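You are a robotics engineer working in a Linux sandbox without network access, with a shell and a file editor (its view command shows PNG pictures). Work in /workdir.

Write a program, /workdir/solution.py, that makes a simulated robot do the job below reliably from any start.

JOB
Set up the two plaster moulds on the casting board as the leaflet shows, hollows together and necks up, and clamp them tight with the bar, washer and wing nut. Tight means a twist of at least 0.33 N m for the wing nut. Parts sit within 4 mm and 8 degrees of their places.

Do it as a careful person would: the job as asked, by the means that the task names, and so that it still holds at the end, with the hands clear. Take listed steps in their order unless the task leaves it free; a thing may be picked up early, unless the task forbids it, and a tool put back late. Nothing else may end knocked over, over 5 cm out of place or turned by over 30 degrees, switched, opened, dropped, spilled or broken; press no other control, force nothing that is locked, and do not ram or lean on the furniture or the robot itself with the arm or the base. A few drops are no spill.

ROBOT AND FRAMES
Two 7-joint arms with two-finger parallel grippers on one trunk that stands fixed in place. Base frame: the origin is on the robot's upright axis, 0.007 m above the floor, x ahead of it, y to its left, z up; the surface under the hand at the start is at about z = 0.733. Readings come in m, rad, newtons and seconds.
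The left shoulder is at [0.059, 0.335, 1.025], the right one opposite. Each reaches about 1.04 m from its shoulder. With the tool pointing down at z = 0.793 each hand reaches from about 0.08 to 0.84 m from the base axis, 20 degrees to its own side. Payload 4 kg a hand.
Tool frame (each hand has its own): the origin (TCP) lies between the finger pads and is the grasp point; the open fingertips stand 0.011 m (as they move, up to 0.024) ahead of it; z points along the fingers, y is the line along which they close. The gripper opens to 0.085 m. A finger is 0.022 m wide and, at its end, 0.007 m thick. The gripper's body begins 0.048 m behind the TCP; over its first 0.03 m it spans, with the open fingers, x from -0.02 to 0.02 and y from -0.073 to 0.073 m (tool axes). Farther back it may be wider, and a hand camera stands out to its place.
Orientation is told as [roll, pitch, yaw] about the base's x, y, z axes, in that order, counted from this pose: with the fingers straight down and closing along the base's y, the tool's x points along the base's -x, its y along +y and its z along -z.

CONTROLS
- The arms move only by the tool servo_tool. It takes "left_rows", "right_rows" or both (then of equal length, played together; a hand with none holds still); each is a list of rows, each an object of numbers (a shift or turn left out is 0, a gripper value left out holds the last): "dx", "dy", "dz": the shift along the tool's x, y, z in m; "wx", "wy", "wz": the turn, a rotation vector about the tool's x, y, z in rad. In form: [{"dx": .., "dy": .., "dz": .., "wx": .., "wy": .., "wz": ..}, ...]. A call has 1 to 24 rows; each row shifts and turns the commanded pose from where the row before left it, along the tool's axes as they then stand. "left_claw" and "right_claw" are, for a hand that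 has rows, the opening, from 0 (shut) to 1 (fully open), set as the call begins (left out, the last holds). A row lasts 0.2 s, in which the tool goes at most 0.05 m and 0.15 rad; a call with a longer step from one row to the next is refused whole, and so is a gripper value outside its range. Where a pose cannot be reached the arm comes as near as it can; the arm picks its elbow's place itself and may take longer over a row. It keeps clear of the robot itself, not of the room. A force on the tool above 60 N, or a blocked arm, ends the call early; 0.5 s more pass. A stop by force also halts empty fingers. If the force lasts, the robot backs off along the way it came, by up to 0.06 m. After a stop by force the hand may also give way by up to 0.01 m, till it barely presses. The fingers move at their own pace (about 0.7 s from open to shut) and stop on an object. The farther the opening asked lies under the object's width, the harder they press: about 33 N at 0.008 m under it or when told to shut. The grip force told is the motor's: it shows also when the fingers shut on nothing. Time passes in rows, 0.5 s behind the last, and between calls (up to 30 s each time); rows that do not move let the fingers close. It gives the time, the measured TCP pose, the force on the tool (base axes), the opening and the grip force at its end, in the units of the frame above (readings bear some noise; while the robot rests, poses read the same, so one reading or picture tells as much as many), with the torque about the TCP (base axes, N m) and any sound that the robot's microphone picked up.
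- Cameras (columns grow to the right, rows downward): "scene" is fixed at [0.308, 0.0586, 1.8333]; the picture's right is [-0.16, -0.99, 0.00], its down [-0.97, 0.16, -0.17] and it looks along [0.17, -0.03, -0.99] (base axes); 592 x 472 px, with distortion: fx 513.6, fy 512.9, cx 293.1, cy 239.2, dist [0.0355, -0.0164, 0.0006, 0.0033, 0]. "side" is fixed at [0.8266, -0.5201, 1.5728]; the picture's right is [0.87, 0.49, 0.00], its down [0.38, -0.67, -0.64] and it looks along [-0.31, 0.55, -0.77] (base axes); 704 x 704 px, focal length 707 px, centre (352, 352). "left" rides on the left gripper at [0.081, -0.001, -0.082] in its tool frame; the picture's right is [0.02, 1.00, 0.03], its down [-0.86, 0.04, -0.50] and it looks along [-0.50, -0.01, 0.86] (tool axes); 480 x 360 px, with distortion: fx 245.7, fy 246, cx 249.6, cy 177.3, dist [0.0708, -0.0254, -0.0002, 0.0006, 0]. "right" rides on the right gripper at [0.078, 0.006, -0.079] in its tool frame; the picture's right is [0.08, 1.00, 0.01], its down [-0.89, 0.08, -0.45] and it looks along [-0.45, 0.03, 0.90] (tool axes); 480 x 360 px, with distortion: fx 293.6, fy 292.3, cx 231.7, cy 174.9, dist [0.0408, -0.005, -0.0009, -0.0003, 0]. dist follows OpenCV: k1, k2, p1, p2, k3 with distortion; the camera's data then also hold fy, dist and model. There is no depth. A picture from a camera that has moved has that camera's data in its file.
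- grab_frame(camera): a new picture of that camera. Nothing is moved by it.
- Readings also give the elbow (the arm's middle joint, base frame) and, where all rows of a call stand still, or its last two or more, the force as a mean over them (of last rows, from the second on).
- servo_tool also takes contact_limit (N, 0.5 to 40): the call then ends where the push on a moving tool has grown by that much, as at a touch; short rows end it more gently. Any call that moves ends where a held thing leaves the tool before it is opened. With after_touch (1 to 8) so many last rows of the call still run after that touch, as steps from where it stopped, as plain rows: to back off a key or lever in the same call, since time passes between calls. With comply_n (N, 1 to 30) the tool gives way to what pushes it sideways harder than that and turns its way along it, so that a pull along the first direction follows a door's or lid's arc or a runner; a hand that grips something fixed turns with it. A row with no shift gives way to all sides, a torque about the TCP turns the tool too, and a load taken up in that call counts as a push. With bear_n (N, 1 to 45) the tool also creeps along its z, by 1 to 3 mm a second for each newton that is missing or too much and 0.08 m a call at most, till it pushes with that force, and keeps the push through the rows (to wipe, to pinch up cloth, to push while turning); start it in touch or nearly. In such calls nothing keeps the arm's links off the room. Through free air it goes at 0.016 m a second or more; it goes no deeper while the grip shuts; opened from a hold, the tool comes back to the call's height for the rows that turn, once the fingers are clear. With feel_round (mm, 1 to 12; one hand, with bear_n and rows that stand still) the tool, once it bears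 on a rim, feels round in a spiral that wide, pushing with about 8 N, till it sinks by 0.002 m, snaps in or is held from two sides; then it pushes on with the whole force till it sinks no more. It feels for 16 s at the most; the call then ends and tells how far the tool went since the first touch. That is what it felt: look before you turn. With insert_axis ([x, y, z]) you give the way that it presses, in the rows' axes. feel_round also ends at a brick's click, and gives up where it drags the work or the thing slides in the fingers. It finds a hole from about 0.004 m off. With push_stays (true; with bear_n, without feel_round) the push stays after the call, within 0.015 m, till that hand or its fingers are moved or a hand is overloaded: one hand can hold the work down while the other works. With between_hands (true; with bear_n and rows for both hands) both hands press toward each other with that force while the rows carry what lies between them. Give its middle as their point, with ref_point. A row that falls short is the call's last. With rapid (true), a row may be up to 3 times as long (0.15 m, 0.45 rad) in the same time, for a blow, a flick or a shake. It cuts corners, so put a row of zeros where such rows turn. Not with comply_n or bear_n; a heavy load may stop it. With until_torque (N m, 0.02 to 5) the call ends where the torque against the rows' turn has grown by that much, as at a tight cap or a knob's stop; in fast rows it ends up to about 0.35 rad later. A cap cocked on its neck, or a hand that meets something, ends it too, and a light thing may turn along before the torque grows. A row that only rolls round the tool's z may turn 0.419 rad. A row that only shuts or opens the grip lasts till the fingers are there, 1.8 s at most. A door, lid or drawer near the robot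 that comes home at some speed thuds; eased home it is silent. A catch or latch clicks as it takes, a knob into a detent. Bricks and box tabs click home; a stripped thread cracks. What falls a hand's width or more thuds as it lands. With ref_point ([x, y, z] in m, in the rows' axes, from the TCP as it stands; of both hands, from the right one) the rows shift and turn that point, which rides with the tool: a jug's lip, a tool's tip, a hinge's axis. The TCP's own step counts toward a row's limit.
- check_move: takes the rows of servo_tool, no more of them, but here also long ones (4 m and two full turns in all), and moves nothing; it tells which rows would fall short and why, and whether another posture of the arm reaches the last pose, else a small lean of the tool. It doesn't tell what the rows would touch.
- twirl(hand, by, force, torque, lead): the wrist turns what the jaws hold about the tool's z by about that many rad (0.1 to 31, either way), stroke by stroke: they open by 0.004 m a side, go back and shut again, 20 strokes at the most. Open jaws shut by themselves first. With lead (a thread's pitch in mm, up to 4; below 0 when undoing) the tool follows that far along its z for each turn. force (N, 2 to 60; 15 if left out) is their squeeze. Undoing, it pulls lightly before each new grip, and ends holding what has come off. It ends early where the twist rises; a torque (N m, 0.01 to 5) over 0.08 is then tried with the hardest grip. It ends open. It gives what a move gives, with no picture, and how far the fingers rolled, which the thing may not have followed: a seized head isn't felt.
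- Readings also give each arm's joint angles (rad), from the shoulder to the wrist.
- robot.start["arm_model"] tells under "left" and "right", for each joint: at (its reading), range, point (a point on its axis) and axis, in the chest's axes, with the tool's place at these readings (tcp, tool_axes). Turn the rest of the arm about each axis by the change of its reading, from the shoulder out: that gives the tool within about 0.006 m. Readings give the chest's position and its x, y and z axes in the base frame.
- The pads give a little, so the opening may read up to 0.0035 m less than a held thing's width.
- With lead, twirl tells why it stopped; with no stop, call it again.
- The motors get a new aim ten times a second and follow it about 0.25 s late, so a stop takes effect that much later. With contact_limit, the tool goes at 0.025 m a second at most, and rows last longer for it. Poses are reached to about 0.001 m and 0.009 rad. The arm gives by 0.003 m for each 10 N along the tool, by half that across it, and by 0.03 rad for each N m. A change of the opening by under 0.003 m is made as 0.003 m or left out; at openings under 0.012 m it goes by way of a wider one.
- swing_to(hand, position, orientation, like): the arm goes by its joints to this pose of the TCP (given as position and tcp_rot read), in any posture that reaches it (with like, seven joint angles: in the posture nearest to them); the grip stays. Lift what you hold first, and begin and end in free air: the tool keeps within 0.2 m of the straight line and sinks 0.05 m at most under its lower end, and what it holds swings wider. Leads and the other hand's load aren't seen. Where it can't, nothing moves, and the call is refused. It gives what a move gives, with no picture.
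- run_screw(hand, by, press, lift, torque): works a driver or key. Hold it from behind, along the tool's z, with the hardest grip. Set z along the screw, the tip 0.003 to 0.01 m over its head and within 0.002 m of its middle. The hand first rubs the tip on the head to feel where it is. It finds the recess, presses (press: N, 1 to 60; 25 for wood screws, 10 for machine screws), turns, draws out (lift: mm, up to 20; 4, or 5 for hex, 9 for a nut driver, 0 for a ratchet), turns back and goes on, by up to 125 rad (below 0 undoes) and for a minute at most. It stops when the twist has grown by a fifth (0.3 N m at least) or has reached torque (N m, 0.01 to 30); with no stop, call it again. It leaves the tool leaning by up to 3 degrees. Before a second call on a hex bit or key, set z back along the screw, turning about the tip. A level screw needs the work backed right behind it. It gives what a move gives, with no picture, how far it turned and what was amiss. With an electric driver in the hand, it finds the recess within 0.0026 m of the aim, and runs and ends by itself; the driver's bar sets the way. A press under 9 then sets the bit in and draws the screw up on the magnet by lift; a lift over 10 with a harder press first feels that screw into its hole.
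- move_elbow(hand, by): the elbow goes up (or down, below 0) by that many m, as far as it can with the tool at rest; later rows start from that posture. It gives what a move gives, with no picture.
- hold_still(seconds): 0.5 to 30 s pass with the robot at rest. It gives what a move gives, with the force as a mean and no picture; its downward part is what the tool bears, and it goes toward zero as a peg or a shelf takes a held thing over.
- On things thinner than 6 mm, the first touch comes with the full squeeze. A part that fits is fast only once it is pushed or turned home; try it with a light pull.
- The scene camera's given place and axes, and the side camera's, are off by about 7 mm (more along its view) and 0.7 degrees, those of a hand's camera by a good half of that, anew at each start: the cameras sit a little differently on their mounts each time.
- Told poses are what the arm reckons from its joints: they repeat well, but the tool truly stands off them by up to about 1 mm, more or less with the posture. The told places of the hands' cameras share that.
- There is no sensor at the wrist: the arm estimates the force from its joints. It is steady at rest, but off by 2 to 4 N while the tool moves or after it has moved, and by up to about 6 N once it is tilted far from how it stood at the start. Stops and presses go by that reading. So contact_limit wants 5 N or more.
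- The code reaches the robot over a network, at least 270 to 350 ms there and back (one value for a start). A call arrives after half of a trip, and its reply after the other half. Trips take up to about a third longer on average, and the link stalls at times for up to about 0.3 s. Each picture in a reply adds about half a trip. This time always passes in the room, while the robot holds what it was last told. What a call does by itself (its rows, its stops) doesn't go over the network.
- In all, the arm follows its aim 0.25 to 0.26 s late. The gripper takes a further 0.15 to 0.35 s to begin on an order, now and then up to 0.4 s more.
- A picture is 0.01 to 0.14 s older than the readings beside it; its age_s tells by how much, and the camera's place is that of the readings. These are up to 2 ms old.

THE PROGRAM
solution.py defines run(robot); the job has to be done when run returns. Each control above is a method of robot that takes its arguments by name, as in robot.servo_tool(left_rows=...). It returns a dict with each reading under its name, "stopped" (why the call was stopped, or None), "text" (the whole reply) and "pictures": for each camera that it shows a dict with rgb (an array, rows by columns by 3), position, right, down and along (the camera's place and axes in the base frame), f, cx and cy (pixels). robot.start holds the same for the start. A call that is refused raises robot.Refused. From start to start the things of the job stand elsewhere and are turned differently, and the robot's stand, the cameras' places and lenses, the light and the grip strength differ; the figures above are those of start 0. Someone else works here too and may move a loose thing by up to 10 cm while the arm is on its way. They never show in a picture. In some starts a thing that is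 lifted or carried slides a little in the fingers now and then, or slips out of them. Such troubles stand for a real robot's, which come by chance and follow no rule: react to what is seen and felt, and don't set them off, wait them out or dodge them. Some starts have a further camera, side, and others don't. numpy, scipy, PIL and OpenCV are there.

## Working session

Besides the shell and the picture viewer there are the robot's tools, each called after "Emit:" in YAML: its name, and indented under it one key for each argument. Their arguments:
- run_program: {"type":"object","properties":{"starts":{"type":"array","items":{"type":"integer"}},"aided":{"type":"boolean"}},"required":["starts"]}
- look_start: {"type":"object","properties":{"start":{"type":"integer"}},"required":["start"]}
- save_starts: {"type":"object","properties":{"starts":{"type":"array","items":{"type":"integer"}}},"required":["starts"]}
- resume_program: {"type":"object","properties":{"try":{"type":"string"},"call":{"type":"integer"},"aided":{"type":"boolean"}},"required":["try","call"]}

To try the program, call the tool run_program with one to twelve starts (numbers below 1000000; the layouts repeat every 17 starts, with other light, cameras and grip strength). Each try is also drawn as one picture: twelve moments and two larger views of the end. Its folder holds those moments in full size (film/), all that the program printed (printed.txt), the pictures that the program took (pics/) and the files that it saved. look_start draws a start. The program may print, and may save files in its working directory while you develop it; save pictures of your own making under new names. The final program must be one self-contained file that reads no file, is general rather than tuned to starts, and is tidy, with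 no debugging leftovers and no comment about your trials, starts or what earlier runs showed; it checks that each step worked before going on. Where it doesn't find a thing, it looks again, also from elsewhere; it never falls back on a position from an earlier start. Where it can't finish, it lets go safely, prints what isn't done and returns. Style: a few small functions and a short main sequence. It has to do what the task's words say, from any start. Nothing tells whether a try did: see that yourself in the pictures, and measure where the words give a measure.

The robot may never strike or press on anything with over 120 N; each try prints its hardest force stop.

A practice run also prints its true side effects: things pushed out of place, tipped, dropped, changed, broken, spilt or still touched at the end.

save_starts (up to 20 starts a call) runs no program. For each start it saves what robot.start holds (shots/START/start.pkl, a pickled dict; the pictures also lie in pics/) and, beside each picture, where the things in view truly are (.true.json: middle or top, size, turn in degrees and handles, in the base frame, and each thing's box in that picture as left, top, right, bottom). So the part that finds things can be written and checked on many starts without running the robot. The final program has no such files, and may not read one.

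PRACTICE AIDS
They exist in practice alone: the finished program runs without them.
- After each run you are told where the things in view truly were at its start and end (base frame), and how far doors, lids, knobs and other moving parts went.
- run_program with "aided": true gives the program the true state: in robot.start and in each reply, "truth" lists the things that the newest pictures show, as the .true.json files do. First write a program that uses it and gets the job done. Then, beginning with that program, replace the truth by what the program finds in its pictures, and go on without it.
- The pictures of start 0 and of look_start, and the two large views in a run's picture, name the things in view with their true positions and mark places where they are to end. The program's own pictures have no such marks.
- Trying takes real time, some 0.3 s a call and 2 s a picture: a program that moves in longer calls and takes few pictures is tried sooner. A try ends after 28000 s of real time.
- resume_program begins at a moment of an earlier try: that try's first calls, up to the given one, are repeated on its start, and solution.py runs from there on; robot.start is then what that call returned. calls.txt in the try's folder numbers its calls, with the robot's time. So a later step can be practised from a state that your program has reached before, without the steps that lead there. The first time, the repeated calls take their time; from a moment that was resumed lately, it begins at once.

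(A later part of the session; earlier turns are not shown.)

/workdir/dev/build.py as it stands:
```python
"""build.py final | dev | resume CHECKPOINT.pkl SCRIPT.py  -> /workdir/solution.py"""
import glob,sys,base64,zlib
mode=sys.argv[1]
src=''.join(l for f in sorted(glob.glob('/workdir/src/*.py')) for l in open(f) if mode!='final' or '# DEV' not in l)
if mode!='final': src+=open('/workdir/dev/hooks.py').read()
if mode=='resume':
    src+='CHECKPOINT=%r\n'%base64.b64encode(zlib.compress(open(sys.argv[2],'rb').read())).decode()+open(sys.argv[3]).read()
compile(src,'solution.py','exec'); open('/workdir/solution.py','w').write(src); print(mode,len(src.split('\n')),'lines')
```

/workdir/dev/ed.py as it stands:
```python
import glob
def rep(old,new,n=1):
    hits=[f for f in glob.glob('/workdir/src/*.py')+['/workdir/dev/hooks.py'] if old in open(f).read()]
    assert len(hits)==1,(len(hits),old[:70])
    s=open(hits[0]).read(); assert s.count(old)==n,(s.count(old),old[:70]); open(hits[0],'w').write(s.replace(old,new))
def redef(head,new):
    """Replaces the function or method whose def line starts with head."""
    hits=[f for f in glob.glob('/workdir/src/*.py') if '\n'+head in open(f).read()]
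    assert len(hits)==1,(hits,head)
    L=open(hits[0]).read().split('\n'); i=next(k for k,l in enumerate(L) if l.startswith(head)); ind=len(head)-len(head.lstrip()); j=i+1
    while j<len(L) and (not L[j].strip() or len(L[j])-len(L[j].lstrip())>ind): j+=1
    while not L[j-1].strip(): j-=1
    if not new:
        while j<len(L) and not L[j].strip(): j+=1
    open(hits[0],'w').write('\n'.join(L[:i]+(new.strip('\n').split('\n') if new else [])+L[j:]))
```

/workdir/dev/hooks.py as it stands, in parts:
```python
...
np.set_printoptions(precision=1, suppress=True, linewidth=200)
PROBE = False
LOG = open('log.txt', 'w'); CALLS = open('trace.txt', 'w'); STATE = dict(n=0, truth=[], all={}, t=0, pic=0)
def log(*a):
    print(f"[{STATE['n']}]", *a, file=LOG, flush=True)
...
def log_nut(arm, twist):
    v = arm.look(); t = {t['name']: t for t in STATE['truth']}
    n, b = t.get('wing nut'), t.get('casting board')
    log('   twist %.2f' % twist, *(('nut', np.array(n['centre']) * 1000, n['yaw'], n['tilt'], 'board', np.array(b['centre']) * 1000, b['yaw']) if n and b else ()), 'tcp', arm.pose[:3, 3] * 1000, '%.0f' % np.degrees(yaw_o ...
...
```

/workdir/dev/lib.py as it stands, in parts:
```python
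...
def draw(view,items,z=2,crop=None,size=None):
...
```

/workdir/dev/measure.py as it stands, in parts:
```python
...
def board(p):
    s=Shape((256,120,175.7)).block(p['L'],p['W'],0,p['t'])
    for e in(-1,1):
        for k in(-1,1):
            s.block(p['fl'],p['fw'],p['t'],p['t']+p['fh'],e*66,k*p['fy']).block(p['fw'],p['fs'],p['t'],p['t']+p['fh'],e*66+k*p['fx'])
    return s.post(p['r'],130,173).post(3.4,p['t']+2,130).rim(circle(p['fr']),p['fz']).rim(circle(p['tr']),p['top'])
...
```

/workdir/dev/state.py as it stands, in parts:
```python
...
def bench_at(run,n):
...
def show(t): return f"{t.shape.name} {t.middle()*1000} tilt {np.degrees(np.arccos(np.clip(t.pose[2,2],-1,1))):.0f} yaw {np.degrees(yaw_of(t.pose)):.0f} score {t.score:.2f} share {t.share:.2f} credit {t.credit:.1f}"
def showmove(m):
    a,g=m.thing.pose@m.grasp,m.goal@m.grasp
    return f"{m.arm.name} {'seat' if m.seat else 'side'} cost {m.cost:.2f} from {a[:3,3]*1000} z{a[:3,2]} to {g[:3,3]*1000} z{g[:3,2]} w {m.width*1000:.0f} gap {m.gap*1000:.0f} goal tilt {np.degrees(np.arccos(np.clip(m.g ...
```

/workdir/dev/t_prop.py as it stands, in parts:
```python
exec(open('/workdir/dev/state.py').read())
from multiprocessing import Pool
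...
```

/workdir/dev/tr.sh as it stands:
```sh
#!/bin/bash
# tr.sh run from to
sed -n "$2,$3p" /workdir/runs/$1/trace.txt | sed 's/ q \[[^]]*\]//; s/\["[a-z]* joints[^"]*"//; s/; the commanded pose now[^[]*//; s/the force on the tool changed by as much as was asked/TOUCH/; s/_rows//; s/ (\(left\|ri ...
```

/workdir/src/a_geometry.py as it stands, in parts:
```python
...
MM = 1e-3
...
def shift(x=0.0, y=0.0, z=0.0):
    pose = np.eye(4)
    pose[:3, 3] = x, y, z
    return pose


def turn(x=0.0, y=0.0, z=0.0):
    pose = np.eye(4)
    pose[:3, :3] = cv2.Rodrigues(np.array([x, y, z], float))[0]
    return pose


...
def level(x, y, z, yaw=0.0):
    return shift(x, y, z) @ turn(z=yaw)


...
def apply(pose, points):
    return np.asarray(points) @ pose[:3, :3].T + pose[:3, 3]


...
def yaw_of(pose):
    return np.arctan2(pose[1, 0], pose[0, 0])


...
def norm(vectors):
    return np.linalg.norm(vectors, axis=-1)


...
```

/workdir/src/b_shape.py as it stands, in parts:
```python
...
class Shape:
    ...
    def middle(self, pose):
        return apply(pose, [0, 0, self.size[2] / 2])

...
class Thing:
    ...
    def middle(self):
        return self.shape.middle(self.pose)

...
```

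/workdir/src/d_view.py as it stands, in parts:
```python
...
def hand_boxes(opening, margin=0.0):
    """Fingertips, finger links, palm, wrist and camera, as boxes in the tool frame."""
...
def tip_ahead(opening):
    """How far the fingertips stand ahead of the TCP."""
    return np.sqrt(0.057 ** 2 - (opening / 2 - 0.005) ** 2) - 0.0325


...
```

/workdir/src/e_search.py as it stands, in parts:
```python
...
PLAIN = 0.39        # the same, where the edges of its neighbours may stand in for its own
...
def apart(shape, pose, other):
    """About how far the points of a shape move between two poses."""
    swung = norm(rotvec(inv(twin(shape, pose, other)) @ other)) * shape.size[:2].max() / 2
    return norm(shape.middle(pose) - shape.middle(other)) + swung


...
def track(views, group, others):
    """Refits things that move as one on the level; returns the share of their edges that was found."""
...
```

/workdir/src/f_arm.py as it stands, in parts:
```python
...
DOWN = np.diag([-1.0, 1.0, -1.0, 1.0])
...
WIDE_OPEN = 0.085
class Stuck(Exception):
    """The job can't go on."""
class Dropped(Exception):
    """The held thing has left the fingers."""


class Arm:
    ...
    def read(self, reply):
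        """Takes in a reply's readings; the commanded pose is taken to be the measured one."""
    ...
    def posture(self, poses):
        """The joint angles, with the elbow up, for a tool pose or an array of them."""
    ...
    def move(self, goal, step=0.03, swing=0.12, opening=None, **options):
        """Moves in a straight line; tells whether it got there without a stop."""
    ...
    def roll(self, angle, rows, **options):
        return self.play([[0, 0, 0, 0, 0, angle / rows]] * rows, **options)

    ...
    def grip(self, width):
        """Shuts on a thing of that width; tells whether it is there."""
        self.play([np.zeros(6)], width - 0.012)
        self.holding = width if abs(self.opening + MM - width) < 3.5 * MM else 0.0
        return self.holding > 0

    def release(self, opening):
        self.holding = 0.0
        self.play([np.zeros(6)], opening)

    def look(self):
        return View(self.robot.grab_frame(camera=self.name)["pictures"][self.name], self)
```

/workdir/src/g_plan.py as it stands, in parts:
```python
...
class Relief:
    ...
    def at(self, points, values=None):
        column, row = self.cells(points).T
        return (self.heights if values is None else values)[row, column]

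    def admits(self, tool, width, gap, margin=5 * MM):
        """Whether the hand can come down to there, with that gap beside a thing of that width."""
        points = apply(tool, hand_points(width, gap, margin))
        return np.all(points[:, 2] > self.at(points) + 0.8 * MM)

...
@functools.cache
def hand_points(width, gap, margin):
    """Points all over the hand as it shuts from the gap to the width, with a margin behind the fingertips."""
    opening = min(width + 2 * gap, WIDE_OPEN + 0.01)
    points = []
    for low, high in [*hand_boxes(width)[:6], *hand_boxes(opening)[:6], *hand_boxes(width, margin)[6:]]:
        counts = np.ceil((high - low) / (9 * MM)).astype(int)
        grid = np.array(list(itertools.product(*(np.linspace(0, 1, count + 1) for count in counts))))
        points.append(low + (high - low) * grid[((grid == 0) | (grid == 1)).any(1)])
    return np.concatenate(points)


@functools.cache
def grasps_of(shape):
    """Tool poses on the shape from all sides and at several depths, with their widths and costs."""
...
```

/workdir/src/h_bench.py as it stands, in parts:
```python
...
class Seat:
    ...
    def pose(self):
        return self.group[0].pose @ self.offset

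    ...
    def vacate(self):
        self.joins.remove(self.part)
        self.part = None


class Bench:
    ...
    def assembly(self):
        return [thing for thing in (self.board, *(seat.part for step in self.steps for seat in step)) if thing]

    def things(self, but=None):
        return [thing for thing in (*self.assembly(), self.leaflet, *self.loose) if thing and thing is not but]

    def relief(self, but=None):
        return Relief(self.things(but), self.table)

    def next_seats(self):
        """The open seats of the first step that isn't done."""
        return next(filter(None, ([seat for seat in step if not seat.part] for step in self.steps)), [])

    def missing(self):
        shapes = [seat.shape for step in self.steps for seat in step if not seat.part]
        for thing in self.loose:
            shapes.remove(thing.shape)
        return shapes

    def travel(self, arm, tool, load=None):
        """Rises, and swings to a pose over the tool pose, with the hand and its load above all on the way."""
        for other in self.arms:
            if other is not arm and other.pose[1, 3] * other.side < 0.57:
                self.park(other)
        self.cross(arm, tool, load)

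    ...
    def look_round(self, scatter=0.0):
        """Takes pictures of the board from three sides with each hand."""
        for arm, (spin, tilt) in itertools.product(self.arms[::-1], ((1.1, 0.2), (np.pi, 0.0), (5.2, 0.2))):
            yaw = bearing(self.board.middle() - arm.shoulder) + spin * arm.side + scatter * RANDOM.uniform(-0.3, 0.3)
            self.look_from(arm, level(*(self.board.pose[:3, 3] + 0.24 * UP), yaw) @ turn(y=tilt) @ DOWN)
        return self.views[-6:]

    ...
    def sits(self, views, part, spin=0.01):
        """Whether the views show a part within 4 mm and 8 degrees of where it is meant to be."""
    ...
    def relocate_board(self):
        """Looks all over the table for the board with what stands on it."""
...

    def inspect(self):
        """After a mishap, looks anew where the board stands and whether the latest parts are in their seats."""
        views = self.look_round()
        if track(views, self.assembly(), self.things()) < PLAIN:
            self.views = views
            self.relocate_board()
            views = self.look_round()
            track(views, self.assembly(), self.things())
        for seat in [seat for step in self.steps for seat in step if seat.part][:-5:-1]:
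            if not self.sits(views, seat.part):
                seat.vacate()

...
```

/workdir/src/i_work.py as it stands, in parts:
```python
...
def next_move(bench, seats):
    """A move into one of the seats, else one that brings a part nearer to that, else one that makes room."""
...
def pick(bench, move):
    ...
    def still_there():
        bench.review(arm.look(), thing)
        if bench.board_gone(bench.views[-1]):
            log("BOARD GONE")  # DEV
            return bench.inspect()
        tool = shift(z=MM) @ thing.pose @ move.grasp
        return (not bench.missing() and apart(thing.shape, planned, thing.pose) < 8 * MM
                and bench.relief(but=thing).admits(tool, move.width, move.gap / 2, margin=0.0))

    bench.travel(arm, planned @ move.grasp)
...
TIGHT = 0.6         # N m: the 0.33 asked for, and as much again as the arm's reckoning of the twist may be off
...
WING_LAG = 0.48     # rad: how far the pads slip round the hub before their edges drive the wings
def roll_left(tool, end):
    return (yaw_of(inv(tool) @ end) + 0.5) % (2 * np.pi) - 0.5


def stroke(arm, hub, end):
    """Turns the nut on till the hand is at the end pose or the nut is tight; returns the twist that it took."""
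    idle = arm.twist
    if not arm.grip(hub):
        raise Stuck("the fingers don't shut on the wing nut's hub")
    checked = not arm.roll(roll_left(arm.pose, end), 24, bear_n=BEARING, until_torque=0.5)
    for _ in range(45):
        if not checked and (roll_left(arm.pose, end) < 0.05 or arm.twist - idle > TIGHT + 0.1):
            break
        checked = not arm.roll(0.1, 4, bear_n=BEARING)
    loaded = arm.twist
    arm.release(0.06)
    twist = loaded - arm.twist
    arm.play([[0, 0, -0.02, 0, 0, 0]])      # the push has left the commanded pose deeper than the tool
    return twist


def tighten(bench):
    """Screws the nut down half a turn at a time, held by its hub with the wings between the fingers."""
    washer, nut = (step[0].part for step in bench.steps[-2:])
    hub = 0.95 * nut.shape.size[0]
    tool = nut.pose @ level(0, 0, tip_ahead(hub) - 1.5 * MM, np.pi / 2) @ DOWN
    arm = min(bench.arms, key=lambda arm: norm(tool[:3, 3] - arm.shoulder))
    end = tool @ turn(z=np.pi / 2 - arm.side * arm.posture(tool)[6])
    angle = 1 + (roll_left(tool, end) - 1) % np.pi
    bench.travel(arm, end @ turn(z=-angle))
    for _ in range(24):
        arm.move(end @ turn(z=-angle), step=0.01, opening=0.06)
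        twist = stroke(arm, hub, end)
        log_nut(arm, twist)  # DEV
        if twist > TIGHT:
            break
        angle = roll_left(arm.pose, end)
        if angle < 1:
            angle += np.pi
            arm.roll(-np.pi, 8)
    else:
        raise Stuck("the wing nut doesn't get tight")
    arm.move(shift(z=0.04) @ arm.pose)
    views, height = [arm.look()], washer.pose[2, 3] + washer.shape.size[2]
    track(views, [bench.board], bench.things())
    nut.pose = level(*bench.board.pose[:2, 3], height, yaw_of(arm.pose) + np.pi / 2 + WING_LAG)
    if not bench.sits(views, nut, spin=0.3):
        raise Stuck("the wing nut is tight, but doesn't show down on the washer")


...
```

```bash
cd /workdir && grep -E "^\[(22[6-9]|2[3-6][0-9])\]" runs/030_start159/log.txt | cut -c1-150; grep -E "^\[(22[4-9]|2[3-6][0-9])\]" runs/030_start162/log.txt | cut -c1-150; grep -B6 -A3 "BOARD GONE" runs/027_start143/log.txt | cut -c1-150;  grep -E "^\[(33[0-9]|34[0-9])\]" runs/030_start164/log.txt | cut -c1-150; bash dev/tr.sh 030_start164 336 341 300
```

```text
[226]    seated mould collar 0.77 [-0.1 -0.1 -0.2  0.6 -2.   6.7] goal err [-0.4 -1.   0.1] yaw -0.2 tilt 0.0/0
[226] MOVE clamp bar left SIDE cost 6.52 from [376.6 -75.1 777. ] to [ 404.9 -103.4  777. ] tilts [0. 0.] w 0 gap 9 cpu 103
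[238]   found clamp bar [ 404.5 -101.9  746.4] 0.93/0.76 err [0.5 0.1 0.4] yaw -0.3 tilt 0.0/0
[238] MOVE clamp bar right seat cost 0.05 from [ 402.9 -106.6  764.4] to [ 555.8 -112.5  897.6] tilts [ 0. -0.] w 41 gap 9 cpu 104
[241]    review clamp bar 0.95 (0.95 0.98) moved 1.1 err [ 0.6 -0.9  0.3] yaw -0.4 tilt 0.0/0
[241] MOVE clamp bar right seat cost 0.05 from [ 403.  -107.7  764.3] to [ 555.8 -112.5  897.6] tilts [-0.  0.] w 41 gap 9 cpu 105
[243]    review clamp bar 0.95 (0.95 0.98) moved 0.7 err [ 0.1 -1.3  0.4] yaw -0.4 tilt 0.0/0
[243] MOVE clamp bar left seat cost 0.05 from [ 402.4 -108.   764.4] to [ 555.1 -102.5  897.6] tilts [0. 0.] w 41 gap 9 cpu 105
[246]    review clamp bar 0.95 (0.95 0.96) moved 1.4 err [0.3 0.1 0.2] yaw -0.3 tilt 0.0/0
[246] MOVE clamp bar left seat cost 0.05 from [ 402.6 -106.7  764.3] to [ 555.1 -102.5  897.6] tilts [-0. -0.] w 41 gap 9 cpu 106
[248]    review clamp bar 0.95 (0.95 0.96) moved 0.7 err [ 0.7 -0.4  0.3] yaw -0.3 tilt 0.0/0
[248] MOVE clamp bar right seat cost 0.31 from [ 404.7 -102.4  766.3] to [ 555.4 -107.5  899.6] tilts [ 0. -0.] w 41 gap 9 cpu 106
[251]    review clamp bar 0.95 (0.95 0.98) moved 0.8 err [ 0.4 -1.1  0.2] yaw -0.4 tilt 0.0/0
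[251] MOVE clamp bar right seat cost 0.30 from [ 402.7 -107.8  764.2] to [ 555.8 -112.5  897.6] tilts [-0.  0.] w 41 gap 9 cpu 107
[253]    review clamp bar 0.95 (0.95 0.98) moved 0.5 err [-0.1 -1.2  0.4] yaw -0.4 tilt 0.0/0
[255]    review clamp bar 0.96 (0.96 0.97) moved 0.7 err [ 0.5 -1.1  0.6] yaw -0.3 tilt 0.0/0
[255] MOVE clamp bar left seat cost 0.30 from [ 402.8 -107.8  764.6] to [ 555.1 -102.5  897.6] tilts [0. 0.] w 41 gap 9 cpu 107
[260]    review clamp bar 0.95 (0.95 0.96) moved 1.0 err [ 0.4 -0.2  0.5] yaw -0.3 tilt 0.0/0
[260] MOVE clamp bar left seat cost 0.30 from [ 402.8 -106.9  764.5] to [ 555.1 -102.5  897.6] tilts [-0. -0.] w 41 gap 9 cpu 108
[262]    review clamp bar 0.95 (0.95 0.96) moved 0.6 err [ 0.9 -0.2  0.5] yaw -0.3 tilt 0.0/0
[262] MOVE clamp bar left seat cost 0.39 from [ 402.8 -108.4  765.3] to [ 555.  -101.   898.5] tilts [-20. -20.] w 41 gap 9 cpu 108
[264]    review clamp bar 0.86 (0.86 0.96) moved 0.6 err [ 0.4 -0.3  0.4] yaw -0.3 tilt 0.0/0
[266]    review clamp bar 0.95 (0.95 0.97) moved 0.7 err [0.4 0.3 0.1] yaw -0.3 tilt 0.0/0
[268]    review clamp bar 0.82 (0.82 0.92) moved 0.2 err [0.5 0.2 0.1] yaw -0.3 tilt 0.0/0
[225]    seated mould collar 0.77 [ 0.4  0.4 -0.3  0.7  2.   5. ] goal err [-0.9  0.2  0.8] yaw -0.2 tilt 0.0/0
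[225] MOVE clamp bar left SIDE cost 6.85 from [311.3 -79.6 783.2] to [339.6 -51.3 783.2] tilts [0. 0.] w 0 gap 9 cpu 73
[237]   found clamp bar [338.9 -55.2 751.8] 0.95/0.91 err [-0.1 -1.2  0.8] yaw 0.4 tilt 0.0/0
[237] MOVE clamp bar left SIDE cost 2.00 from [335.7 -95.1 769.5] to [472.  265.6 769.4] tilts [0. 0.] w 42 gap 9 cpu 75
[239]    review clamp bar 0.95 (0.95 0.90) moved 0.4 err [ 0.1 -1.2  0.6] yaw 0.4 tilt 0.0/0
[241]    review clamp bar 0.89 (0.89 0.94) moved 0.6 err [ 0.2 -0.7  0.3] yaw 0.4 tilt 0.0/0
[243]    review clamp bar 0.82 (0.82 0.92) moved 0.6 err [ 0.2 -0.1  0.2] yaw 0.4 tilt 0.0/0
[249]    held clamp bar share 0.89 [-0.4 -0.4  0.4  0.7 -4.1  1.4]
[249]        err [ 1.1 -0.9 -0.1] yaw 0.2 tilt 0.1/0
[254]   found clamp bar [510.4 278.4 751.5] 0.93/0.95 err [ 0.4 -0.6  0.5] yaw 0.1 tilt 0.0/0
[254] MOVE clamp bar left seat cost 0.00 from [510.4 278.4 769.2] to [481.5  19.5 907.5] tilts [0. 0.] w 42 gap 9 cpu 77
[258]    review clamp bar 0.95 (0.95 0.97) moved 0.5 err [ 0.3 -1.1  0.6] yaw 0.1 tilt 0.0/0
[260]    review clamp bar 0.94 (0.94 0.98) moved 0.3 err [ 0.3 -0.8  0.6] yaw 0.1 tilt 0.0/0
[262]    review clamp bar 0.79 (0.79 0.89) moved 0.5 err [ 0.1 -0.4  0.3] yaw 0.1 tilt 0.0/0
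[268]    held clamp bar share 0.83 [-0.5 -0.4  1.5  0.7  4.5 -1.1]
[268]        err [ 0.5 -0.1 -0.7] yaw 0.2 tilt 0.4/0
[268]    track 0.72 err [ 0.7 -0.6 -0.2] yaw 0.2 tilt 0.0/0
[364]    review mould half 0.82 (0.82 0.66) moved 0.6 err [ 0.1 -0.2  0.3] yaw 1.4 tilt 90.0/90
[370]    held mould half share 0.69 [-0.4  0.4  0.4  2.2  1.9  0.7]
[370]        err [-0.1 -0.4 -0. ] yaw -0.4 tilt 0.0/0
[395]   found mould half [587.2 267.9 778.8] 0.77/0.68 err [-0.8 -0.1 -0.2] yaw 0.4 tilt 0.0/0
[395] MOVE mould half left seat cost 0.00 from [587.2 267.9 810.2] to [557.   96.  845.1] tilts [0. 0.] w 52 gap 9 cpu 167
[398]    review mould half 0.78 (0.78 0.75) moved 0.7 err [-0.3 -0.1  0.2] yaw 0.4 tilt 0.0/0
[398] BOARD GONE
[442]    inspected mould half 0.50 [  6.9  -1.6  -0.8  -5.5 -13.6  -0.9] goal err [3.6 7.1 0.5] yaw 0.1 tilt 0.0/0
[442]    inspected mould half 0.37 [-6.5  1.2 -0.2  5.2 10.8  4.7] goal err [3.8 7.8 0.5] yaw -0.0 tilt 0.0/0
[442]    inspected mould half 0.33 [-0.9  1.4 -0.6  6.7  1.3 -2.7] goal err [3.2 7.1 0.5] yaw 0.1 tilt 0.0/0
[330]   found wing nut [327.6   5.  751.3] 0.79/0.76 err [ 0.6  1.  -0.7] yaw 52.9 tilt 98.5/98
[330] MOVE wing nut left SIDE cost 1.54 from [320.    4.9 768.6] to [494.4 242.9 768.9] tilts [-23.5  55.2] w 45 gap 9 cpu 81
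[332]    review wing nut 0.72 (0.72 0.60) moved 0.7 err [ 1.2  0.9 -0.6] yaw 52.7 tilt 98.5/98
[334]    review wing nut 0.79 (0.79 0.54) moved 1.4 err [ 0.7  0.6 -0.6] yaw 50.7 tilt 98.5/98
[336]    review wing nut 0.68 (0.68 0.60) moved 0.6 err [ 0.4  0.7 -0.5] yaw 51.6 tilt 98.5/98
[341] MOVE wing nut right SIDE cost 1.54 from [319.8   4.7 768.8] to [548.7 233.4 768.9] tilts [-23.5  55.2] w 45 gap 9 cpu 84
[346]    review wing nut 0.82 (0.77 0.59) moved 12.3 err [ 0.5  1.2 -0.4] yaw -0.9 tilt 115.0/115
[346] MOVE wing nut left SIDE cost 0.15 from [318.7   3.1 766.8] to [490.4 257.7 766.8] tilts [-0.  0.] w 46 gap 9 cpu 86
[349]    review wing nut 0.70 (0.70 0.68) moved 0.2 err [ 0.3  1.1 -0.4] yaw -0.8 tilt 115.0/115
336 look {camera: left}
337 servo {left: (1, [0.5, 0.0, -0.1, -4.3, -1.1, -14.5]), contact_limit: 7} -> t877 [319.8   4.3 768.9] F [-0.6, 0.3, -0.6] T [-0.04, -0.39, 0.03] o 0.0633 g 0.0  ]
338 servo {left: (13, [6.0, -0.0, 13.8, -0.0, -0.0, 0.0]), contact_limit: 6} -> t879 [320.    4.2 764.8] F [-1.0, -0.1, -1.9] T [0.18, -0.5, 0.32] o 0.0633 g 0.2 stopped in row 7: TOUCH
339 servo {left: (1, [-1.6, 0.0, -3.7, 0.0, -0.0, 0.0])} -> t880 [319.9   4.2 769.1] F [-1.2, -1.1, -3.1] T [0.28, -0.43, 0.12] o 0.0633 g 0.1  ]
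340 servo {left: (1, [0.0, 0.0, 0.0, 0.0, 0.0, 0.0]), left_claw: 0.39} -> t882 [320.1   2.1 775.4] F [-1.1, -2.0, 11.9] T [-0.17, -0.21, 0.31] o 0.032 g 5.6  ]
341 servo {left: (1, [0.0, 0.0, 0.0, 0.0, 0.0, 0.0]), left_claw: 0.74} -> t885 [319.9   2.2 777.1] F [-0.4, -1.4, -2.2] T [0.22, -0.35, 0.29] o 0.064 g 0.0  ]
```

```bash
cd /workdir && export OMP_NUM_THREADS=1 OPENBLAS_NUM_THREADS=1 && cat > /tmp/v.py <<'E'
exec(open('/workdir/dev/state.py').read())
b,V=bench_at('/workdir/runs/030_start159',243)
m=next_move(b,b.next_seats()); print(showmove(m)); r=b.relief(but=m.thing)
for t in b.loose: print(show(t))
for gap,mar,dz in ((1.3*m.gap,.005,0),(m.gap/2,0.,.001)):
    tool=shift(z=dz)@m.thing.pose@m.grasp; hp=hand_points(m.width,gap,mar); p=apply(tool,hp); bad=~(p[:,2]>r.at(p)+.0008); print(gap,bad.sum(),hp[bad][:6]*1000,r.at(p)[bad][:6]-b.table)
cv2.imwrite('/tmp/m.png',draw(V[243],[(t.shape,t.pose) for t in b.loose],z=3)[::1,::1])
b,V=bench_at('/workdir/runs/030_start162',237)
for t in b.loose: print(show(t))
t=b.loose[[x.shape.name for x in b.loose].index('clamp bar')]; r=b.relief(but=t); g,w,c=grasps_of(t.shape); k=np.flatnonzero(c==0)[0]
tool=t.pose@g[k]; hp=hand_points(w[k],.0052,.005); p=apply(tool,hp); bad=~(p[:,2]>r.at(p)+.0008); print(bad.sum(),hp[bad][::10]*1000,r.at(p)[bad][::10]-b.table)
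E
python3 /tmp/v.py
```

```text
right seat cost 0.05 from [ 402.43 -107.98  764.41] z[-0. -0. -1.] to [ 555.75 -112.51  897.64] z[ 0.  0. -1.] w 41 gap 9 goal tilt 0
wing nut [450.15 -85.6  746.22] tilt 115 yaw -2 score 0.74 share 0.69 credit 71.3
washer [456.39  31.97 743.44] tilt 0 yaw 0 score 0.58 share 0.58 credit 22.4
clamp bar [ 404.09 -103.26  746.4 ] tilt 0 yaw 71 score 0.93 share 0.76 credit 127.8
0.011700000000000002 0 [] []
0.0045000000000000005 1 [[-11.   -32.93  20.9 ]] [0.01]
wing nut [641.2  106.43 751.24] tilt 115 yaw -145 score 0.73 share 0.64 credit 59.9
washer [296.16 136.12 748.98] tilt 0 yaw -0 score 0.55 share 0.62 credit 24.2
clamp bar [338.88 -55.19 751.81] tilt 0 yaw 85 score 0.95 share 0.91 credit 188.2
72 [[ -3.67 -29.17   6.96]
 [  0.   -27.17   5.16]
 [ -3.67 -34.37  12.74]
 [ 11.   -34.37  20.34]
 [-25.   -78.   -79.  ]
 [-16.67 -78.   -61.  ]
 [ -8.33 -78.   -52.  ]
 [  0.   -78.   -43.  ]] [0.02 0.02 0.02 0.02 0.14 0.14 0.14 0.14]
```

```bash
cd /workdir && export OMP_NUM_THREADS=1 OPENBLAS_NUM_THREADS=1 && grep -n "bear_n=7" src/*.py && grep -c "def check_board" src/h_bench.py; python3 - <<'E'
exec(open('/workdir/dev/ed.py').read())
redef('def hand_points(','''
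def hand_points(width, gap, margin):
    """Points all over the hand as it shuts from the gap to the width. The margin doesn't widen the fingers."""
    openings = np.linspace(width, min(width + 2 * gap, WIDE_OPEN + 0.01), 3)
    fingers = [box for opening in openings for box in hand_boxes(opening, min(margin, 0))[:6]]
    points = []
    for low, high in [*fingers, *hand_boxes(width, margin)[6:]]:
        counts = np.ceil((high - low) / (9 * MM)).astype(int)
        grid = np.array(list(itertools.product(*(np.linspace(0, 1, count + 1) for count in counts))))
        points.append(low + (high - low) * grid[((grid == 0) | (grid == 1)).any(1)])
    return np.concatenate(points)
''')
rep('''        tool = shift(z=MM) @ thing.pose @ move.grasp
        return (not bench.missing() and apart(thing.shape, planned, thing.pose) < 8 * MM
                and bench.relief(but=thing).admits(tool, move.width, move.gap / 2, margin=0.0))
''','''        return (not bench.missing() and apart(thing.shape, planned, thing.pose) < 8 * MM
                and bench.relief(but=thing).admits(thing.pose @ move.grasp, move.width, move.gap / 2, margin=-1.5 * MM))
''')
redef('    def inspect(','''
    def check_board(self):
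        """Looks anew where the board stands; returns the views of it."""
        views = self.look_round()
        if track(views, self.assembly(), self.things()) < PLAIN:
            self.views = views
            self.relocate_board()
            views = self.look_round()
            track(views, self.assembly(), self.things())
        return views

    def inspect(self):
        """After a mishap, looks whether the latest parts are still in their seats."""
        views = self.check_board()
        for seat in [seat for step in self.steps for seat in step if seat.part][:-5:-1]:
            if not self.sits(views, seat.part):
                seat.vacate()
''')
rep('''def stroke(arm, hub, end):
    """Turns the nut on till the hand is at the end pose or the nut is tight; returns the twist that it took."""
    idle = arm.twist
    if not arm.grip(hub):
        raise Stuck("the fingers don't shut on the wing nut's hub")
''','''def stroke(arm, hub, end):
    """Turns the nut on till the hand is at the end pose or the nut is tight; returns the twist that it took."""
    idle = arm.twist
    if not arm.grip(hub):
        raise Dropped("the fingers don't shut on the wing nut's hub")
''')
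rep('''    """The held thing has left the fingers."""''','''    """What the fingers should hold isn't between them."""''')
redef('def tighten(','''
def screw_down(bench, arm, nut):
    """Turns the nut by its hub, with the wings between the fingers; tells whether it got tight."""
    hub = 0.95 * nut.shape.size[0]
    tool = nut.pose @ level(0, 0, tip_ahead(hub) - 1.5 * MM, np.pi / 2) @ DOWN
    end = tool @ turn(z=np.pi / 2 - arm.side * arm.posture(tool)[6])
    angle = 1 + (roll_left(tool, end) - 1) % np.pi
    bench.travel(arm, end @ turn(z=-angle))
    for _ in range(24):
        arm.move(end @ turn(z=-angle), step=0.01, opening=0.06)
        twist = stroke(arm, hub, end)
        nut.pose = level(*nut.pose[:3, 3], yaw_of(arm.pose) + np.pi / 2)
        log_nut(arm, twist)  # DEV
        if twist > TIGHT:
            return True
        if _ == 2 and FAKE and FAKE.pop():  # DEV
            for t in bench.assembly(): t.pose = shift(-0.05, 0.05) @ t.pose  # DEV
            log("FAKE BELIEF"); return screw_down(bench, arm, nut)  # DEV
        angle = roll_left(arm.pose, end)
        if angle < 1:
            angle += np.pi
            arm.roll(-np.pi, 8)
    return False


def tighten(bench):
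    """Screws the nut tight, and looks whether it is down on the washer."""
    washer, nut = (step[0].part for step in bench.steps[-2:])
    for _ in range(3):
        arm = min(bench.arms, key=lambda arm: norm(nut.middle() - arm.shoulder))
        with contextlib.suppress(Dropped):
            if screw_down(bench, arm, nut):
                break
        arm.release(0.06)
        bench.check_board()
    else:
        raise Stuck("the wing nut doesn't get tight")
    arm.move(shift(z=0.04) @ arm.pose)
    views, height = [arm.look()], washer.pose[2, 3] + washer.shape.size[2]
    track(views, [bench.board], bench.things())
    nut.pose = level(*bench.board.pose[:2, 3], height, yaw_of(nut.pose) + WING_LAG)
    if not bench.sits(views, nut, spin=0.3):
        raise Stuck("the wing nut is tight, but doesn't show down on the washer")
''')
rep('PROBE = False','PROBE = False; FAKE = [1]')
E
python3 dev/build.py dev; (python3 dev/t_plan.py 0 1 2 3 4 5 6 7 8 > /tmp/a.txt 2>&1) & python3 dev/t_plan.py 9 10 11 12 13 14 15 16; wait; cat /tmp/a.txt; awk 'length>120' src/*.py | grep -v DEV
```

```text
src/i_work.py:91:        arm.move(move.goal @ inv(move.thing.pose) @ arm.pose, step=2 * MM, bear_n=7)
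0
dev 1754 lines
9 13  fL fL0.1 hL hR hR hL cL cR bL wR nL0.1[SIDE t0 up-0.42 1s] nL1.5t-35[SIDE t60 up0.94 0s] nL
10 13  fR fL hL hL0.1t-5 hL hR0.1t-5 cL cL bL wL nL1.5t-35[SIDE t60 up0.94 1s] nL
11 13  fL fL0.1t-5 hL hL hL hR cR cR bL wL nL0.1[SIDE t-0 up-0.42 1s] nL1.5t-40[SIDE t55 up0.94 1s] nL
12 13  fR fL hL hL hR hR0.2t10 cL cL bL wL nR0.1[SIDE t-0 up-0.42 1s] nR1.5t-40[SIDE t55 up0.94 1s] nL
13 12  fR0.1t-5 fL0.1t-5 hL hL hL hR0.1t5 cL cR bL wL nL1.5t-40[SIDE t55 up0.94 1s] nL
14 13  fL fL hL hR0.1t-5 hR0.1t5 hL0.1t10 cL cR0.2t-10 bL wR0.1t-5 nR1.5t55[SIDE t-40 up0.94 2s] nL
15 13  fL0.1 fL0.1 hL hL hR hL cR cR bL wL nR1.5t-40[SIDE t55 up0.94 1s] nR
16 13  fR fL hL hL hL hR cL cL bL wR nR1.5t-40[SIDE t55 up0.94 1s] nL
0 13  fL0.1t-5 fL0.1t-5 hL hL hL hR0.3t10 cR cR0.2t-15 bL wR0.1t5 nL1.5t-40[SIDE t55 up0.94 1s] nL
1 12  fL0.1t-5 fR0.3 hL hL hL hL cL cR bL wL0.2t5 nR0.6t-10[SIDE t-10 up-0.42 1s] nL1.6t-40[SIDE t55 up0.94 0s] nL
2 13  fL0.1t-5 fR0.1t-5 hL hL hR hL cR cL bL wL0.1t5 nL0.3t5[SIDE t5 up-0.42 1s] nL1.5t-40[SIDE t55 up0.94 0s] nR
3 13  fL0.1 fR0.1 hL hR hR hR0.1t5 cL cR bL wL0.1t-5 nR1.5t55[SIDE t-40 up0.94 1s] nL
4 13  fL fR hL hR hR hR0.2t-5 cL cR bL wL nL0.1[SIDE t0 up-0.42 1s] nL1.5t-40[SIDE t55 up0.94 0s] nR
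5 13  fL0.1t-5 fL0.1t-5 hR hL hR hL cL cR bL wL nL1.7t-40[SIDE t55 up0.94 0s] nL
6 12  fL0.1 fR0.1 hL hR hR hL0.3t-15[SIDE t-15 up1.00 1s] hR0.1t5 cL cR0.1t-5 bR wR nL0.1[SIDE t0 up-0.42 1s] nL1.5t-35[SIDE t60 up0.94 0s] nR
7 13  fR fL0.1t-5 hR hL hL hR cL cL bL wL nL0.1[SIDE t-0 up-0.42 1s] nL1.5t55[SIDE t-40 up0.94 1s] nL
8 12  fL0.1t-5 fR0.1t-5 hL hL hL hL0.1 cR cL bL wL nL1.5t-40[SIDE t55 up0.94 1s] nL
```

Emit:
run_program:
  starts: [163,166,167,168,169,170,171,172]
  aided: true

```text
start 163: the program ran to its end; ended at 1521 s after 602 calls; force stops 0; side effects: none; picture: runs/031_start163/film.png
truly, at the start (base frame, m): casting board middle [0.495, 0.075, 0.841], turned -86.0 degrees; mould foot middle [0.631, 0.392, 0.762], turned 105.0 degrees; mould collar middle [0.376, -0.014, 0.766], turned 65.0 degrees; mould half middle [0.623, 0.029, 0.793], turned -75.0 degrees; mould half middle [0.578, 0.283, 0.793], turned 84.0 degrees; mould foot middle [0.643, -0.183, 0.762], turned -109.0 degrees; mould collar middle [0.411, 0.285, 0.766], turned -66.0 degrees; mould half middle [0.369, -0.159, 0.793], turned -176.0 degrees; mould half middle [0.462, -0.268, 0.793], turned 54.0 degrees; clamp bar middle [0.303, 0.095, 0.755], turned -98.0 degrees; thrust washer middle [0.623, -0.042, 0.752], turned -177.0 degrees; wing nut middle [0.284, -0.114, 0.755], turned -81.0 degrees
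truly, at the end (base frame, m): casting board middle [0.496, 0.075, 0.841], turned -86.0 degrees; mould foot middle [0.5, 0.004, 0.783], turned 94.0 degrees; mould collar middle [0.491, 0.146, 0.885], turned 94.0 degrees; mould half middle [0.499, 0.024, 0.832], turned 94.0 degrees; mould half middle [0.49, 0.166, 0.832], turned 94.0 degrees; mould foot middle [0.492, 0.145, 0.783], turned -86.0 degrees; mould collar middle [0.499, 0.005, 0.885], turned -86.0 degrees; mould half middle [0.493, 0.125, 0.832], turned -86.0 degrees; mould half middle [0.501, -0.016, 0.831], turned -86.0 degrees; clamp bar middle [0.496, 0.076, 0.902], turned -87.0 degrees; thrust washer middle [0.496, 0.076, 0.914], turned -88.0 degrees; wing nut middle [0.496, 0.075, 0.931], turned -44.0 degrees
Done: both moulds are set up and clamped tight.

start 166: the program ran to its end; ended at 1256 s after 500 calls; force stops 0; side effects: none; picture: runs/031_start166/film.png
truly, at the start (base frame, m): casting board middle [0.534, 0.138, 0.811], turned -83.0 degrees; mould foot middle [0.441, 0.347, 0.742], turned -114.0 degrees; mould collar middle [0.664, 0.194, 0.746], turned 2.0 degrees; mould half middle [0.323, 0.322, 0.77], turned 54.0 degrees; mould half middle [0.453, 0.489, 0.77], turned -106.0 degrees; mould foot middle [0.703, -0.234, 0.742], turned -82.0 degrees; mould collar middle [0.571, -0.205, 0.746], turned -89.0 degrees; mould half middle [0.657, 0.1, 0.77], turned -72.0 degrees; mould half middle [0.43, -0.128, 0.77], turned 97.0 degrees; clamp bar middle [0.382, 0.185, 0.737], turned 137.0 degrees; thrust washer middle [0.504, 0.308, 0.734], turned 86.0 degrees; wing nut middle [0.41, 0.02, 0.737], turned 99.0 degrees
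truly, at the end (base frame, m): casting board middle [0.536, 0.138, 0.811], turned -83.0 degrees; mould foot middle [0.528, 0.199, 0.761], turned -83.0 degrees; mould collar middle [0.544, 0.077, 0.85], turned 97.0 degrees; mould half middle [0.531, 0.181, 0.803], turned -83.0 degrees; mould half middle [0.542, 0.094, 0.803], turned 98.0 degrees; mould foot middle [0.544, 0.077, 0.761], turned 97.0 degrees; mould collar middle [0.529, 0.199, 0.85], turned 97.0 degrees; mould half middle [0.547, 0.059, 0.803], turned -82.0 degrees; mould half middle [0.526, 0.216, 0.803], turned 97.0 degrees; clamp bar middle [0.536, 0.137, 0.864], turned 97.0 degrees; thrust washer middle [0.536, 0.138, 0.874], turned -177.0 degrees; wing nut middle [0.536, 0.138, 0.89], turned -22.0 degrees; number twelve tile middle [0.532, -0.801, 0.758], turned -81.0 degrees
Done: both moulds are set up and clamped tight.

start 167: the program ran to its end; ended at 1195 s after 459 calls; force stops 0; side effects: none; picture: runs/031_start167/film.png
truly, at the start (base frame, m): casting board middle [0.596, 0.059, 0.837], turned 104.0 degrees; mould foot middle [0.447, 0.191, 0.758], turned -144.0 degrees; mould collar middle [0.39, -0.202, 0.762], turned -70.0 degrees; mould half middle [0.734, 0.09, 0.789], turned -4.0 degrees; mould half middle [0.536, 0.307, 0.789], turned -92.0 degrees; mould foot middle [0.727, 0.285, 0.758], turned 168.0 degrees; mould collar middle [0.435, -0.426, 0.762], turned -152.0 degrees; mould half middle [0.518, -0.251, 0.789], turned -9.0 degrees; mould half middle [0.641, -0.306, 0.789], turned -164.0 degrees; clamp bar middle [0.392, 0.015, 0.751], turned -88.0 degrees; thrust washer middle [0.615, -0.112, 0.749], turned 166.0 degrees; wing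 nut middle [0.716, -0.191, 0.751], turned 171.0 degrees
truly, at the end (base frame, m): casting board middle [0.597, 0.059, 0.837], turned 104.0 degrees; mould foot middle [0.58, 0.127, 0.779], turned -76.0 degrees; mould collar middle [0.58, 0.127, 0.881], turned -76.0 degrees; mould half middle [0.585, 0.107, 0.827], turned -76.0 degrees; mould half middle [0.575, 0.146, 0.827], turned 104.0 degrees; mould foot middle [0.614, -0.01, 0.779], turned 104.0 degrees; mould collar middle [0.613, -0.009, 0.881], turned -76.0 degrees; mould half middle [0.609, 0.01, 0.827], turned 104.0 degrees; mould half middle [0.618, -0.028, 0.827], turned -76.0 degrees; clamp bar middle [0.596, 0.059, 0.897], turned -76.0 degrees; thrust washer middle [0.596, 0.059, 0.909], turned 135.0 degrees; wing nut middle [0.597, 0.059, 0.926], turned 91.0 degrees
Done: both moulds are set up and clamped tight.

start 168: the program ran to its end; ended at 1241 s after 493 calls; force stops 0; side effects: none; picture: runs/031_start168/film.png
truly, at the start (base frame, m): casting board middle [0.337, 0.053, 0.823], turned 95.0 degrees; mould foot middle [0.532, 0.381, 0.749], turned 127.0 degrees; mould collar middle [0.372, -0.301, 0.753], turned 163.0 degrees; mould half middle [0.609, 0.195, 0.778], turned -55.0 degrees; mould half middle [0.515, -0.026, 0.778], turned 105.0 degrees; mould foot middle [0.36, 0.245, 0.749], turned -49.0 degrees; mould collar middle [0.586, -0.391, 0.753], turned 173.0 degrees; mould half middle [0.372, -0.178, 0.778], turned -75.0 degrees; mould half middle [0.489, -0.22, 0.778], turned 80.0 degrees; clamp bar middle [0.276, -0.229, 0.743], turned -93.0 degrees; thrust washer middle [0.524, 0.233, 0.74], turned -140.0 degrees; wing nut middle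 [0.479, -0.296, 0.743], turned -44.0 degrees; leaflet middle [0.796, -0.094, 0.869], turned -96.0 degrees
truly, at the end (base frame, m): casting board middle [0.337, 0.052, 0.823], turned 95.0 degrees; mould foot middle [0.343, -0.013, 0.768], turned 95.0 degrees; mould collar middle [0.343, -0.014, 0.864], turned 95.0 degrees; mould half middle [0.331, 0.136, 0.814], turned 95.0 degrees; mould half middle [0.345, -0.032, 0.814], turned -85.0 degrees; mould foot middle [0.332, 0.117, 0.768], turned 95.0 degrees; mould collar middle [0.332, 0.117, 0.864], turned 95.0 degrees; mould half middle [0.341, 0.005, 0.814], turned 95.0 degrees; mould half middle [0.334, 0.098, 0.814], turned -85.0 degrees; clamp bar middle [0.337, 0.052, 0.879], turned -85.0 degrees; thrust washer middle [0.337, 0.053, 0.89], turned -46.0 degrees; wing nut middle [0.337, 0.052, 0.906], turned 116.0 degrees
Done: both moulds are set up and clamped tight.

start 169: the program ran to its end; ended at 1505 s after 584 calls; force stops 0; side effects: none; picture: runs/031_start169/film.png
truly, at the start (base frame, m): casting board middle [0.548, 0.09, 0.824], turned -101.0 degrees; mould foot middle [0.487, -0.395, 0.746], turned -45.0 degrees; mould collar middle [0.59, 0.412, 0.751], turned -179.0 degrees; mould half middle [0.675, 0.351, 0.777], turned -58.0 degrees; mould half middle [0.562, 0.286, 0.777], turned -124.0 degrees; mould foot middle [0.482, -0.098, 0.746], turned 173.0 degrees; mould collar middle [0.456, 0.298, 0.751], turned 128.0 degrees; mould half middle [0.384, -0.159, 0.777], turned -171.0 degrees; mould half middle [0.612, -0.375, 0.777], turned 12.0 degrees; clamp bar middle [0.401, 0.117, 0.74], turned -82.0 degrees; thrust washer middle [0.613, -0.232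, 0.737], turned -80.0 degrees; wing nut middle [0.335, -0.263, 0.74], turned -117.0 degrees
truly, at the end (base frame, m): casting board middle [0.548, 0.09, 0.824], turned -101.0 degrees; mould foot middle [0.561, 0.158, 0.767], turned -101.0 degrees; mould collar middle [0.536, 0.022, 0.867], turned -101.0 degrees; mould half middle [0.565, 0.177, 0.815], turned 79.0 degrees; mould half middle [0.558, 0.138, 0.814], turned -101.0 degrees; mould foot middle [0.536, 0.022, 0.767], turned -101.0 degrees; mould collar middle [0.561, 0.157, 0.867], turned 80.0 degrees; mould half middle [0.54, 0.042, 0.814], turned 79.0 degrees; mould half middle [0.532, 0.003, 0.814], turned -101.0 degrees; clamp bar middle [0.549, 0.089, 0.883], turned -100.0 degrees; thrust washer middle [0.548, 0.09, 0.895], turned 0.0 degrees; wing nut middle [0.548, 0.09, 0.911], turned -152.0 degrees; number twelve tile middle [0.35, -0.856, 0.761], turned -92.0 degrees; number thirteen tile middle [0.437, -0.894, 0.761], turned -96.0 degrees
Done: both moulds are set up and clamped tight.

start 170: the program ran to its end; ended at 1226 s after 465 calls; force stops 0; side effects: none; picture: runs/031_start170/film.png
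truly, at the start (base frame, m): casting board middle [0.628, 0.045, 0.816], turned 54.0 degrees; mould foot middle [0.7, 0.25, 0.745], turned 121.0 degrees; mould collar middle [0.481, -0.316, 0.749], turned -130.0 degrees; mould half middle [0.45, 0.307, 0.773], turned -9.0 degrees; mould half middle [0.539, 0.383, 0.773], turned -81.0 degrees; mould foot middle [0.689, 0.389, 0.745], turned -75.0 degrees; mould collar middle [0.68, -0.29, 0.749], turned 92.0 degrees; mould half middle [0.406, -0.235, 0.773], turned 92.0 degrees; mould half middle [0.584, -0.304, 0.773], turned 91.0 degrees; clamp bar middle [0.429, 0.02, 0.739], turned -122.0 degrees; thrust washer middle [0.56, -0.185, 0.737], turned -123.0 degrees; wing nut middle [0.409, 0.248, 0.739], turned -34.0 degrees; leaflet middle [0.862, -0.09, 0.865], turned -92.0 degrees
truly, at the end (base frame, m): casting board middle [0.629, 0.045, 0.816], turned 54.0 degrees; mould foot middle [0.593, -0.006, 0.764], turned 54.0 degrees; mould collar middle [0.593, -0.006, 0.855], turned -126.0 degrees; mould half middle [0.655, 0.08, 0.807], turned -126.0 degrees; mould half middle [0.676, 0.11, 0.807], turned 54.0 degrees; mould foot middle [0.666, 0.095, 0.764], turned 54.0 degrees; mould collar middle [0.666, 0.095, 0.855], turned -126.0 degrees; mould half middle [0.583, -0.021, 0.807], turned -125.0 degrees; mould half middle [0.604, 0.008, 0.807], turned 55.0 degrees; clamp bar middle [0.629, 0.044, 0.87], turned -125.0 degrees; thrust washer middle [0.628, 0.045, 0.881], turned -160.0 degrees; wing nut middle [0.629, 0.045, 0.896], turned 179.0 degrees
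Done: both moulds are set up and clamped tight.

start 171: the program ran to its end; ended at 1270 s after 501 calls; force stops 0; side effects: none; picture: runs/031_start171/film.png
truly, at the start (base frame, m): casting board middle [0.556, 0.094, 0.831], turned -94.0 degrees; mould foot middle [0.567, 0.399, 0.761], turned -141.0 degrees; mould collar middle [0.494, 0.275, 0.765], turned -109.0 degrees; mould half middle [0.388, 0.243, 0.789], turned 48.0 degrees; mould half middle [0.691, 0.181, 0.789], turned 142.0 degrees; mould foot middle [0.744, -0.178, 0.761], turned -155.0 degrees; mould collar middle [0.514, -0.248, 0.765], turned -64.0 degrees; mould half middle [0.41, -0.086, 0.789], turned -8.0 degrees; mould half middle [0.528, -0.081, 0.789], turned -172.0 degrees; clamp bar middle [0.43, 0.083, 0.756], turned -97.0 degrees; thrust washer middle [0.707, 0.016, 0.753], turned 77.0 degrees; wing nut middle [0.741, -0.05, 0.756], turned -121.0 degrees
truly, at the end (base frame, m): casting board middle [0.557, 0.094, 0.831], turned -94.0 degrees; mould foot middle [0.561, 0.155, 0.78], turned -94.0 degrees; mould collar middle [0.553, 0.032, 0.869], turned -93.0 degrees; mould half middle [0.56, 0.137, 0.822], turned -94.0 degrees; mould half middle [0.554, 0.05, 0.822], turned 87.0 degrees; mould foot middle [0.553, 0.032, 0.78], turned -93.0 degrees; mould collar middle [0.561, 0.154, 0.869], turned 86.0 degrees; mould half middle [0.562, 0.172, 0.823], turned 86.0 degrees; mould half middle [0.552, 0.015, 0.822], turned -93.0 degrees; clamp bar middle [0.557, 0.093, 0.884], turned -94.0 degrees; thrust washer middle [0.557, 0.094, 0.894], turned -3.0 degrees; wing nut middle [0.557, 0.094, 0.909], turned 123.0 degrees
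Done: both moulds are set up and clamped tight.

start 172: the program ran to its end; ended at 1227 s after 478 calls; force stops 0; side effects: none; picture: runs/031_start172/film.png
truly, at the start (base frame, m): casting board middle [0.572, 0.028, 0.82], turned -90.0 degrees; mould foot middle [0.376, 0.239, 0.75], turned 90.0 degrees; mould collar middle [0.475, 0.254, 0.754], turned -122.0 degrees; mould half middle [0.344, 0.337, 0.778], turned 6.0 degrees; mould half middle [0.669, 0.33, 0.778], turned -142.0 degrees; mould foot middle [0.534, -0.208, 0.75], turned 158.0 degrees; mould collar middle [0.584, -0.311, 0.754], turned 41.0 degrees; mould half middle [0.458, -0.183, 0.778], turned 168.0 degrees; mould half middle [0.664, -0.19, 0.778], turned -106.0 degrees; clamp bar middle [0.43, 0.06, 0.744], turned -94.0 degrees; thrust washer middle [0.674, 0.012, 0.742], turned -166.0 degrees; wing nut middle [0.728, 0.058, 0.744], turned 56.0 degrees; leaflet middle [0.878, 0.068, 0.871], turned -88.0 degrees
truly, at the end (base frame, m): casting board middle [0.572, 0.028, 0.82], turned -91.0 degrees; mould foot middle [0.573, 0.089, 0.769], turned -91.0 degrees; mould collar middle [0.573, 0.088, 0.859], turned -90.0 degrees; mould half middle [0.573, 0.071, 0.812], turned -91.0 degrees; mould half middle [0.572, -0.052, 0.811], turned -90.0 degrees; mould foot middle [0.572, -0.034, 0.769], turned 89.0 degrees; mould collar middle [0.572, -0.034, 0.858], turned 90.0 degrees; mould half middle [0.573, 0.107, 0.812], turned 90.0 degrees; mould half middle [0.572, -0.016, 0.811], turned 90.0 degrees; clamp bar middle [0.572, 0.027, 0.873], turned -91.0 degrees; thrust washer middle [0.572, 0.027, 0.884], turned -167.0 degrees; wing nut middle [0.572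, 0.028, 0.899], turned 31.0 degrees
Done: both moulds are set up and clamped tight.
```

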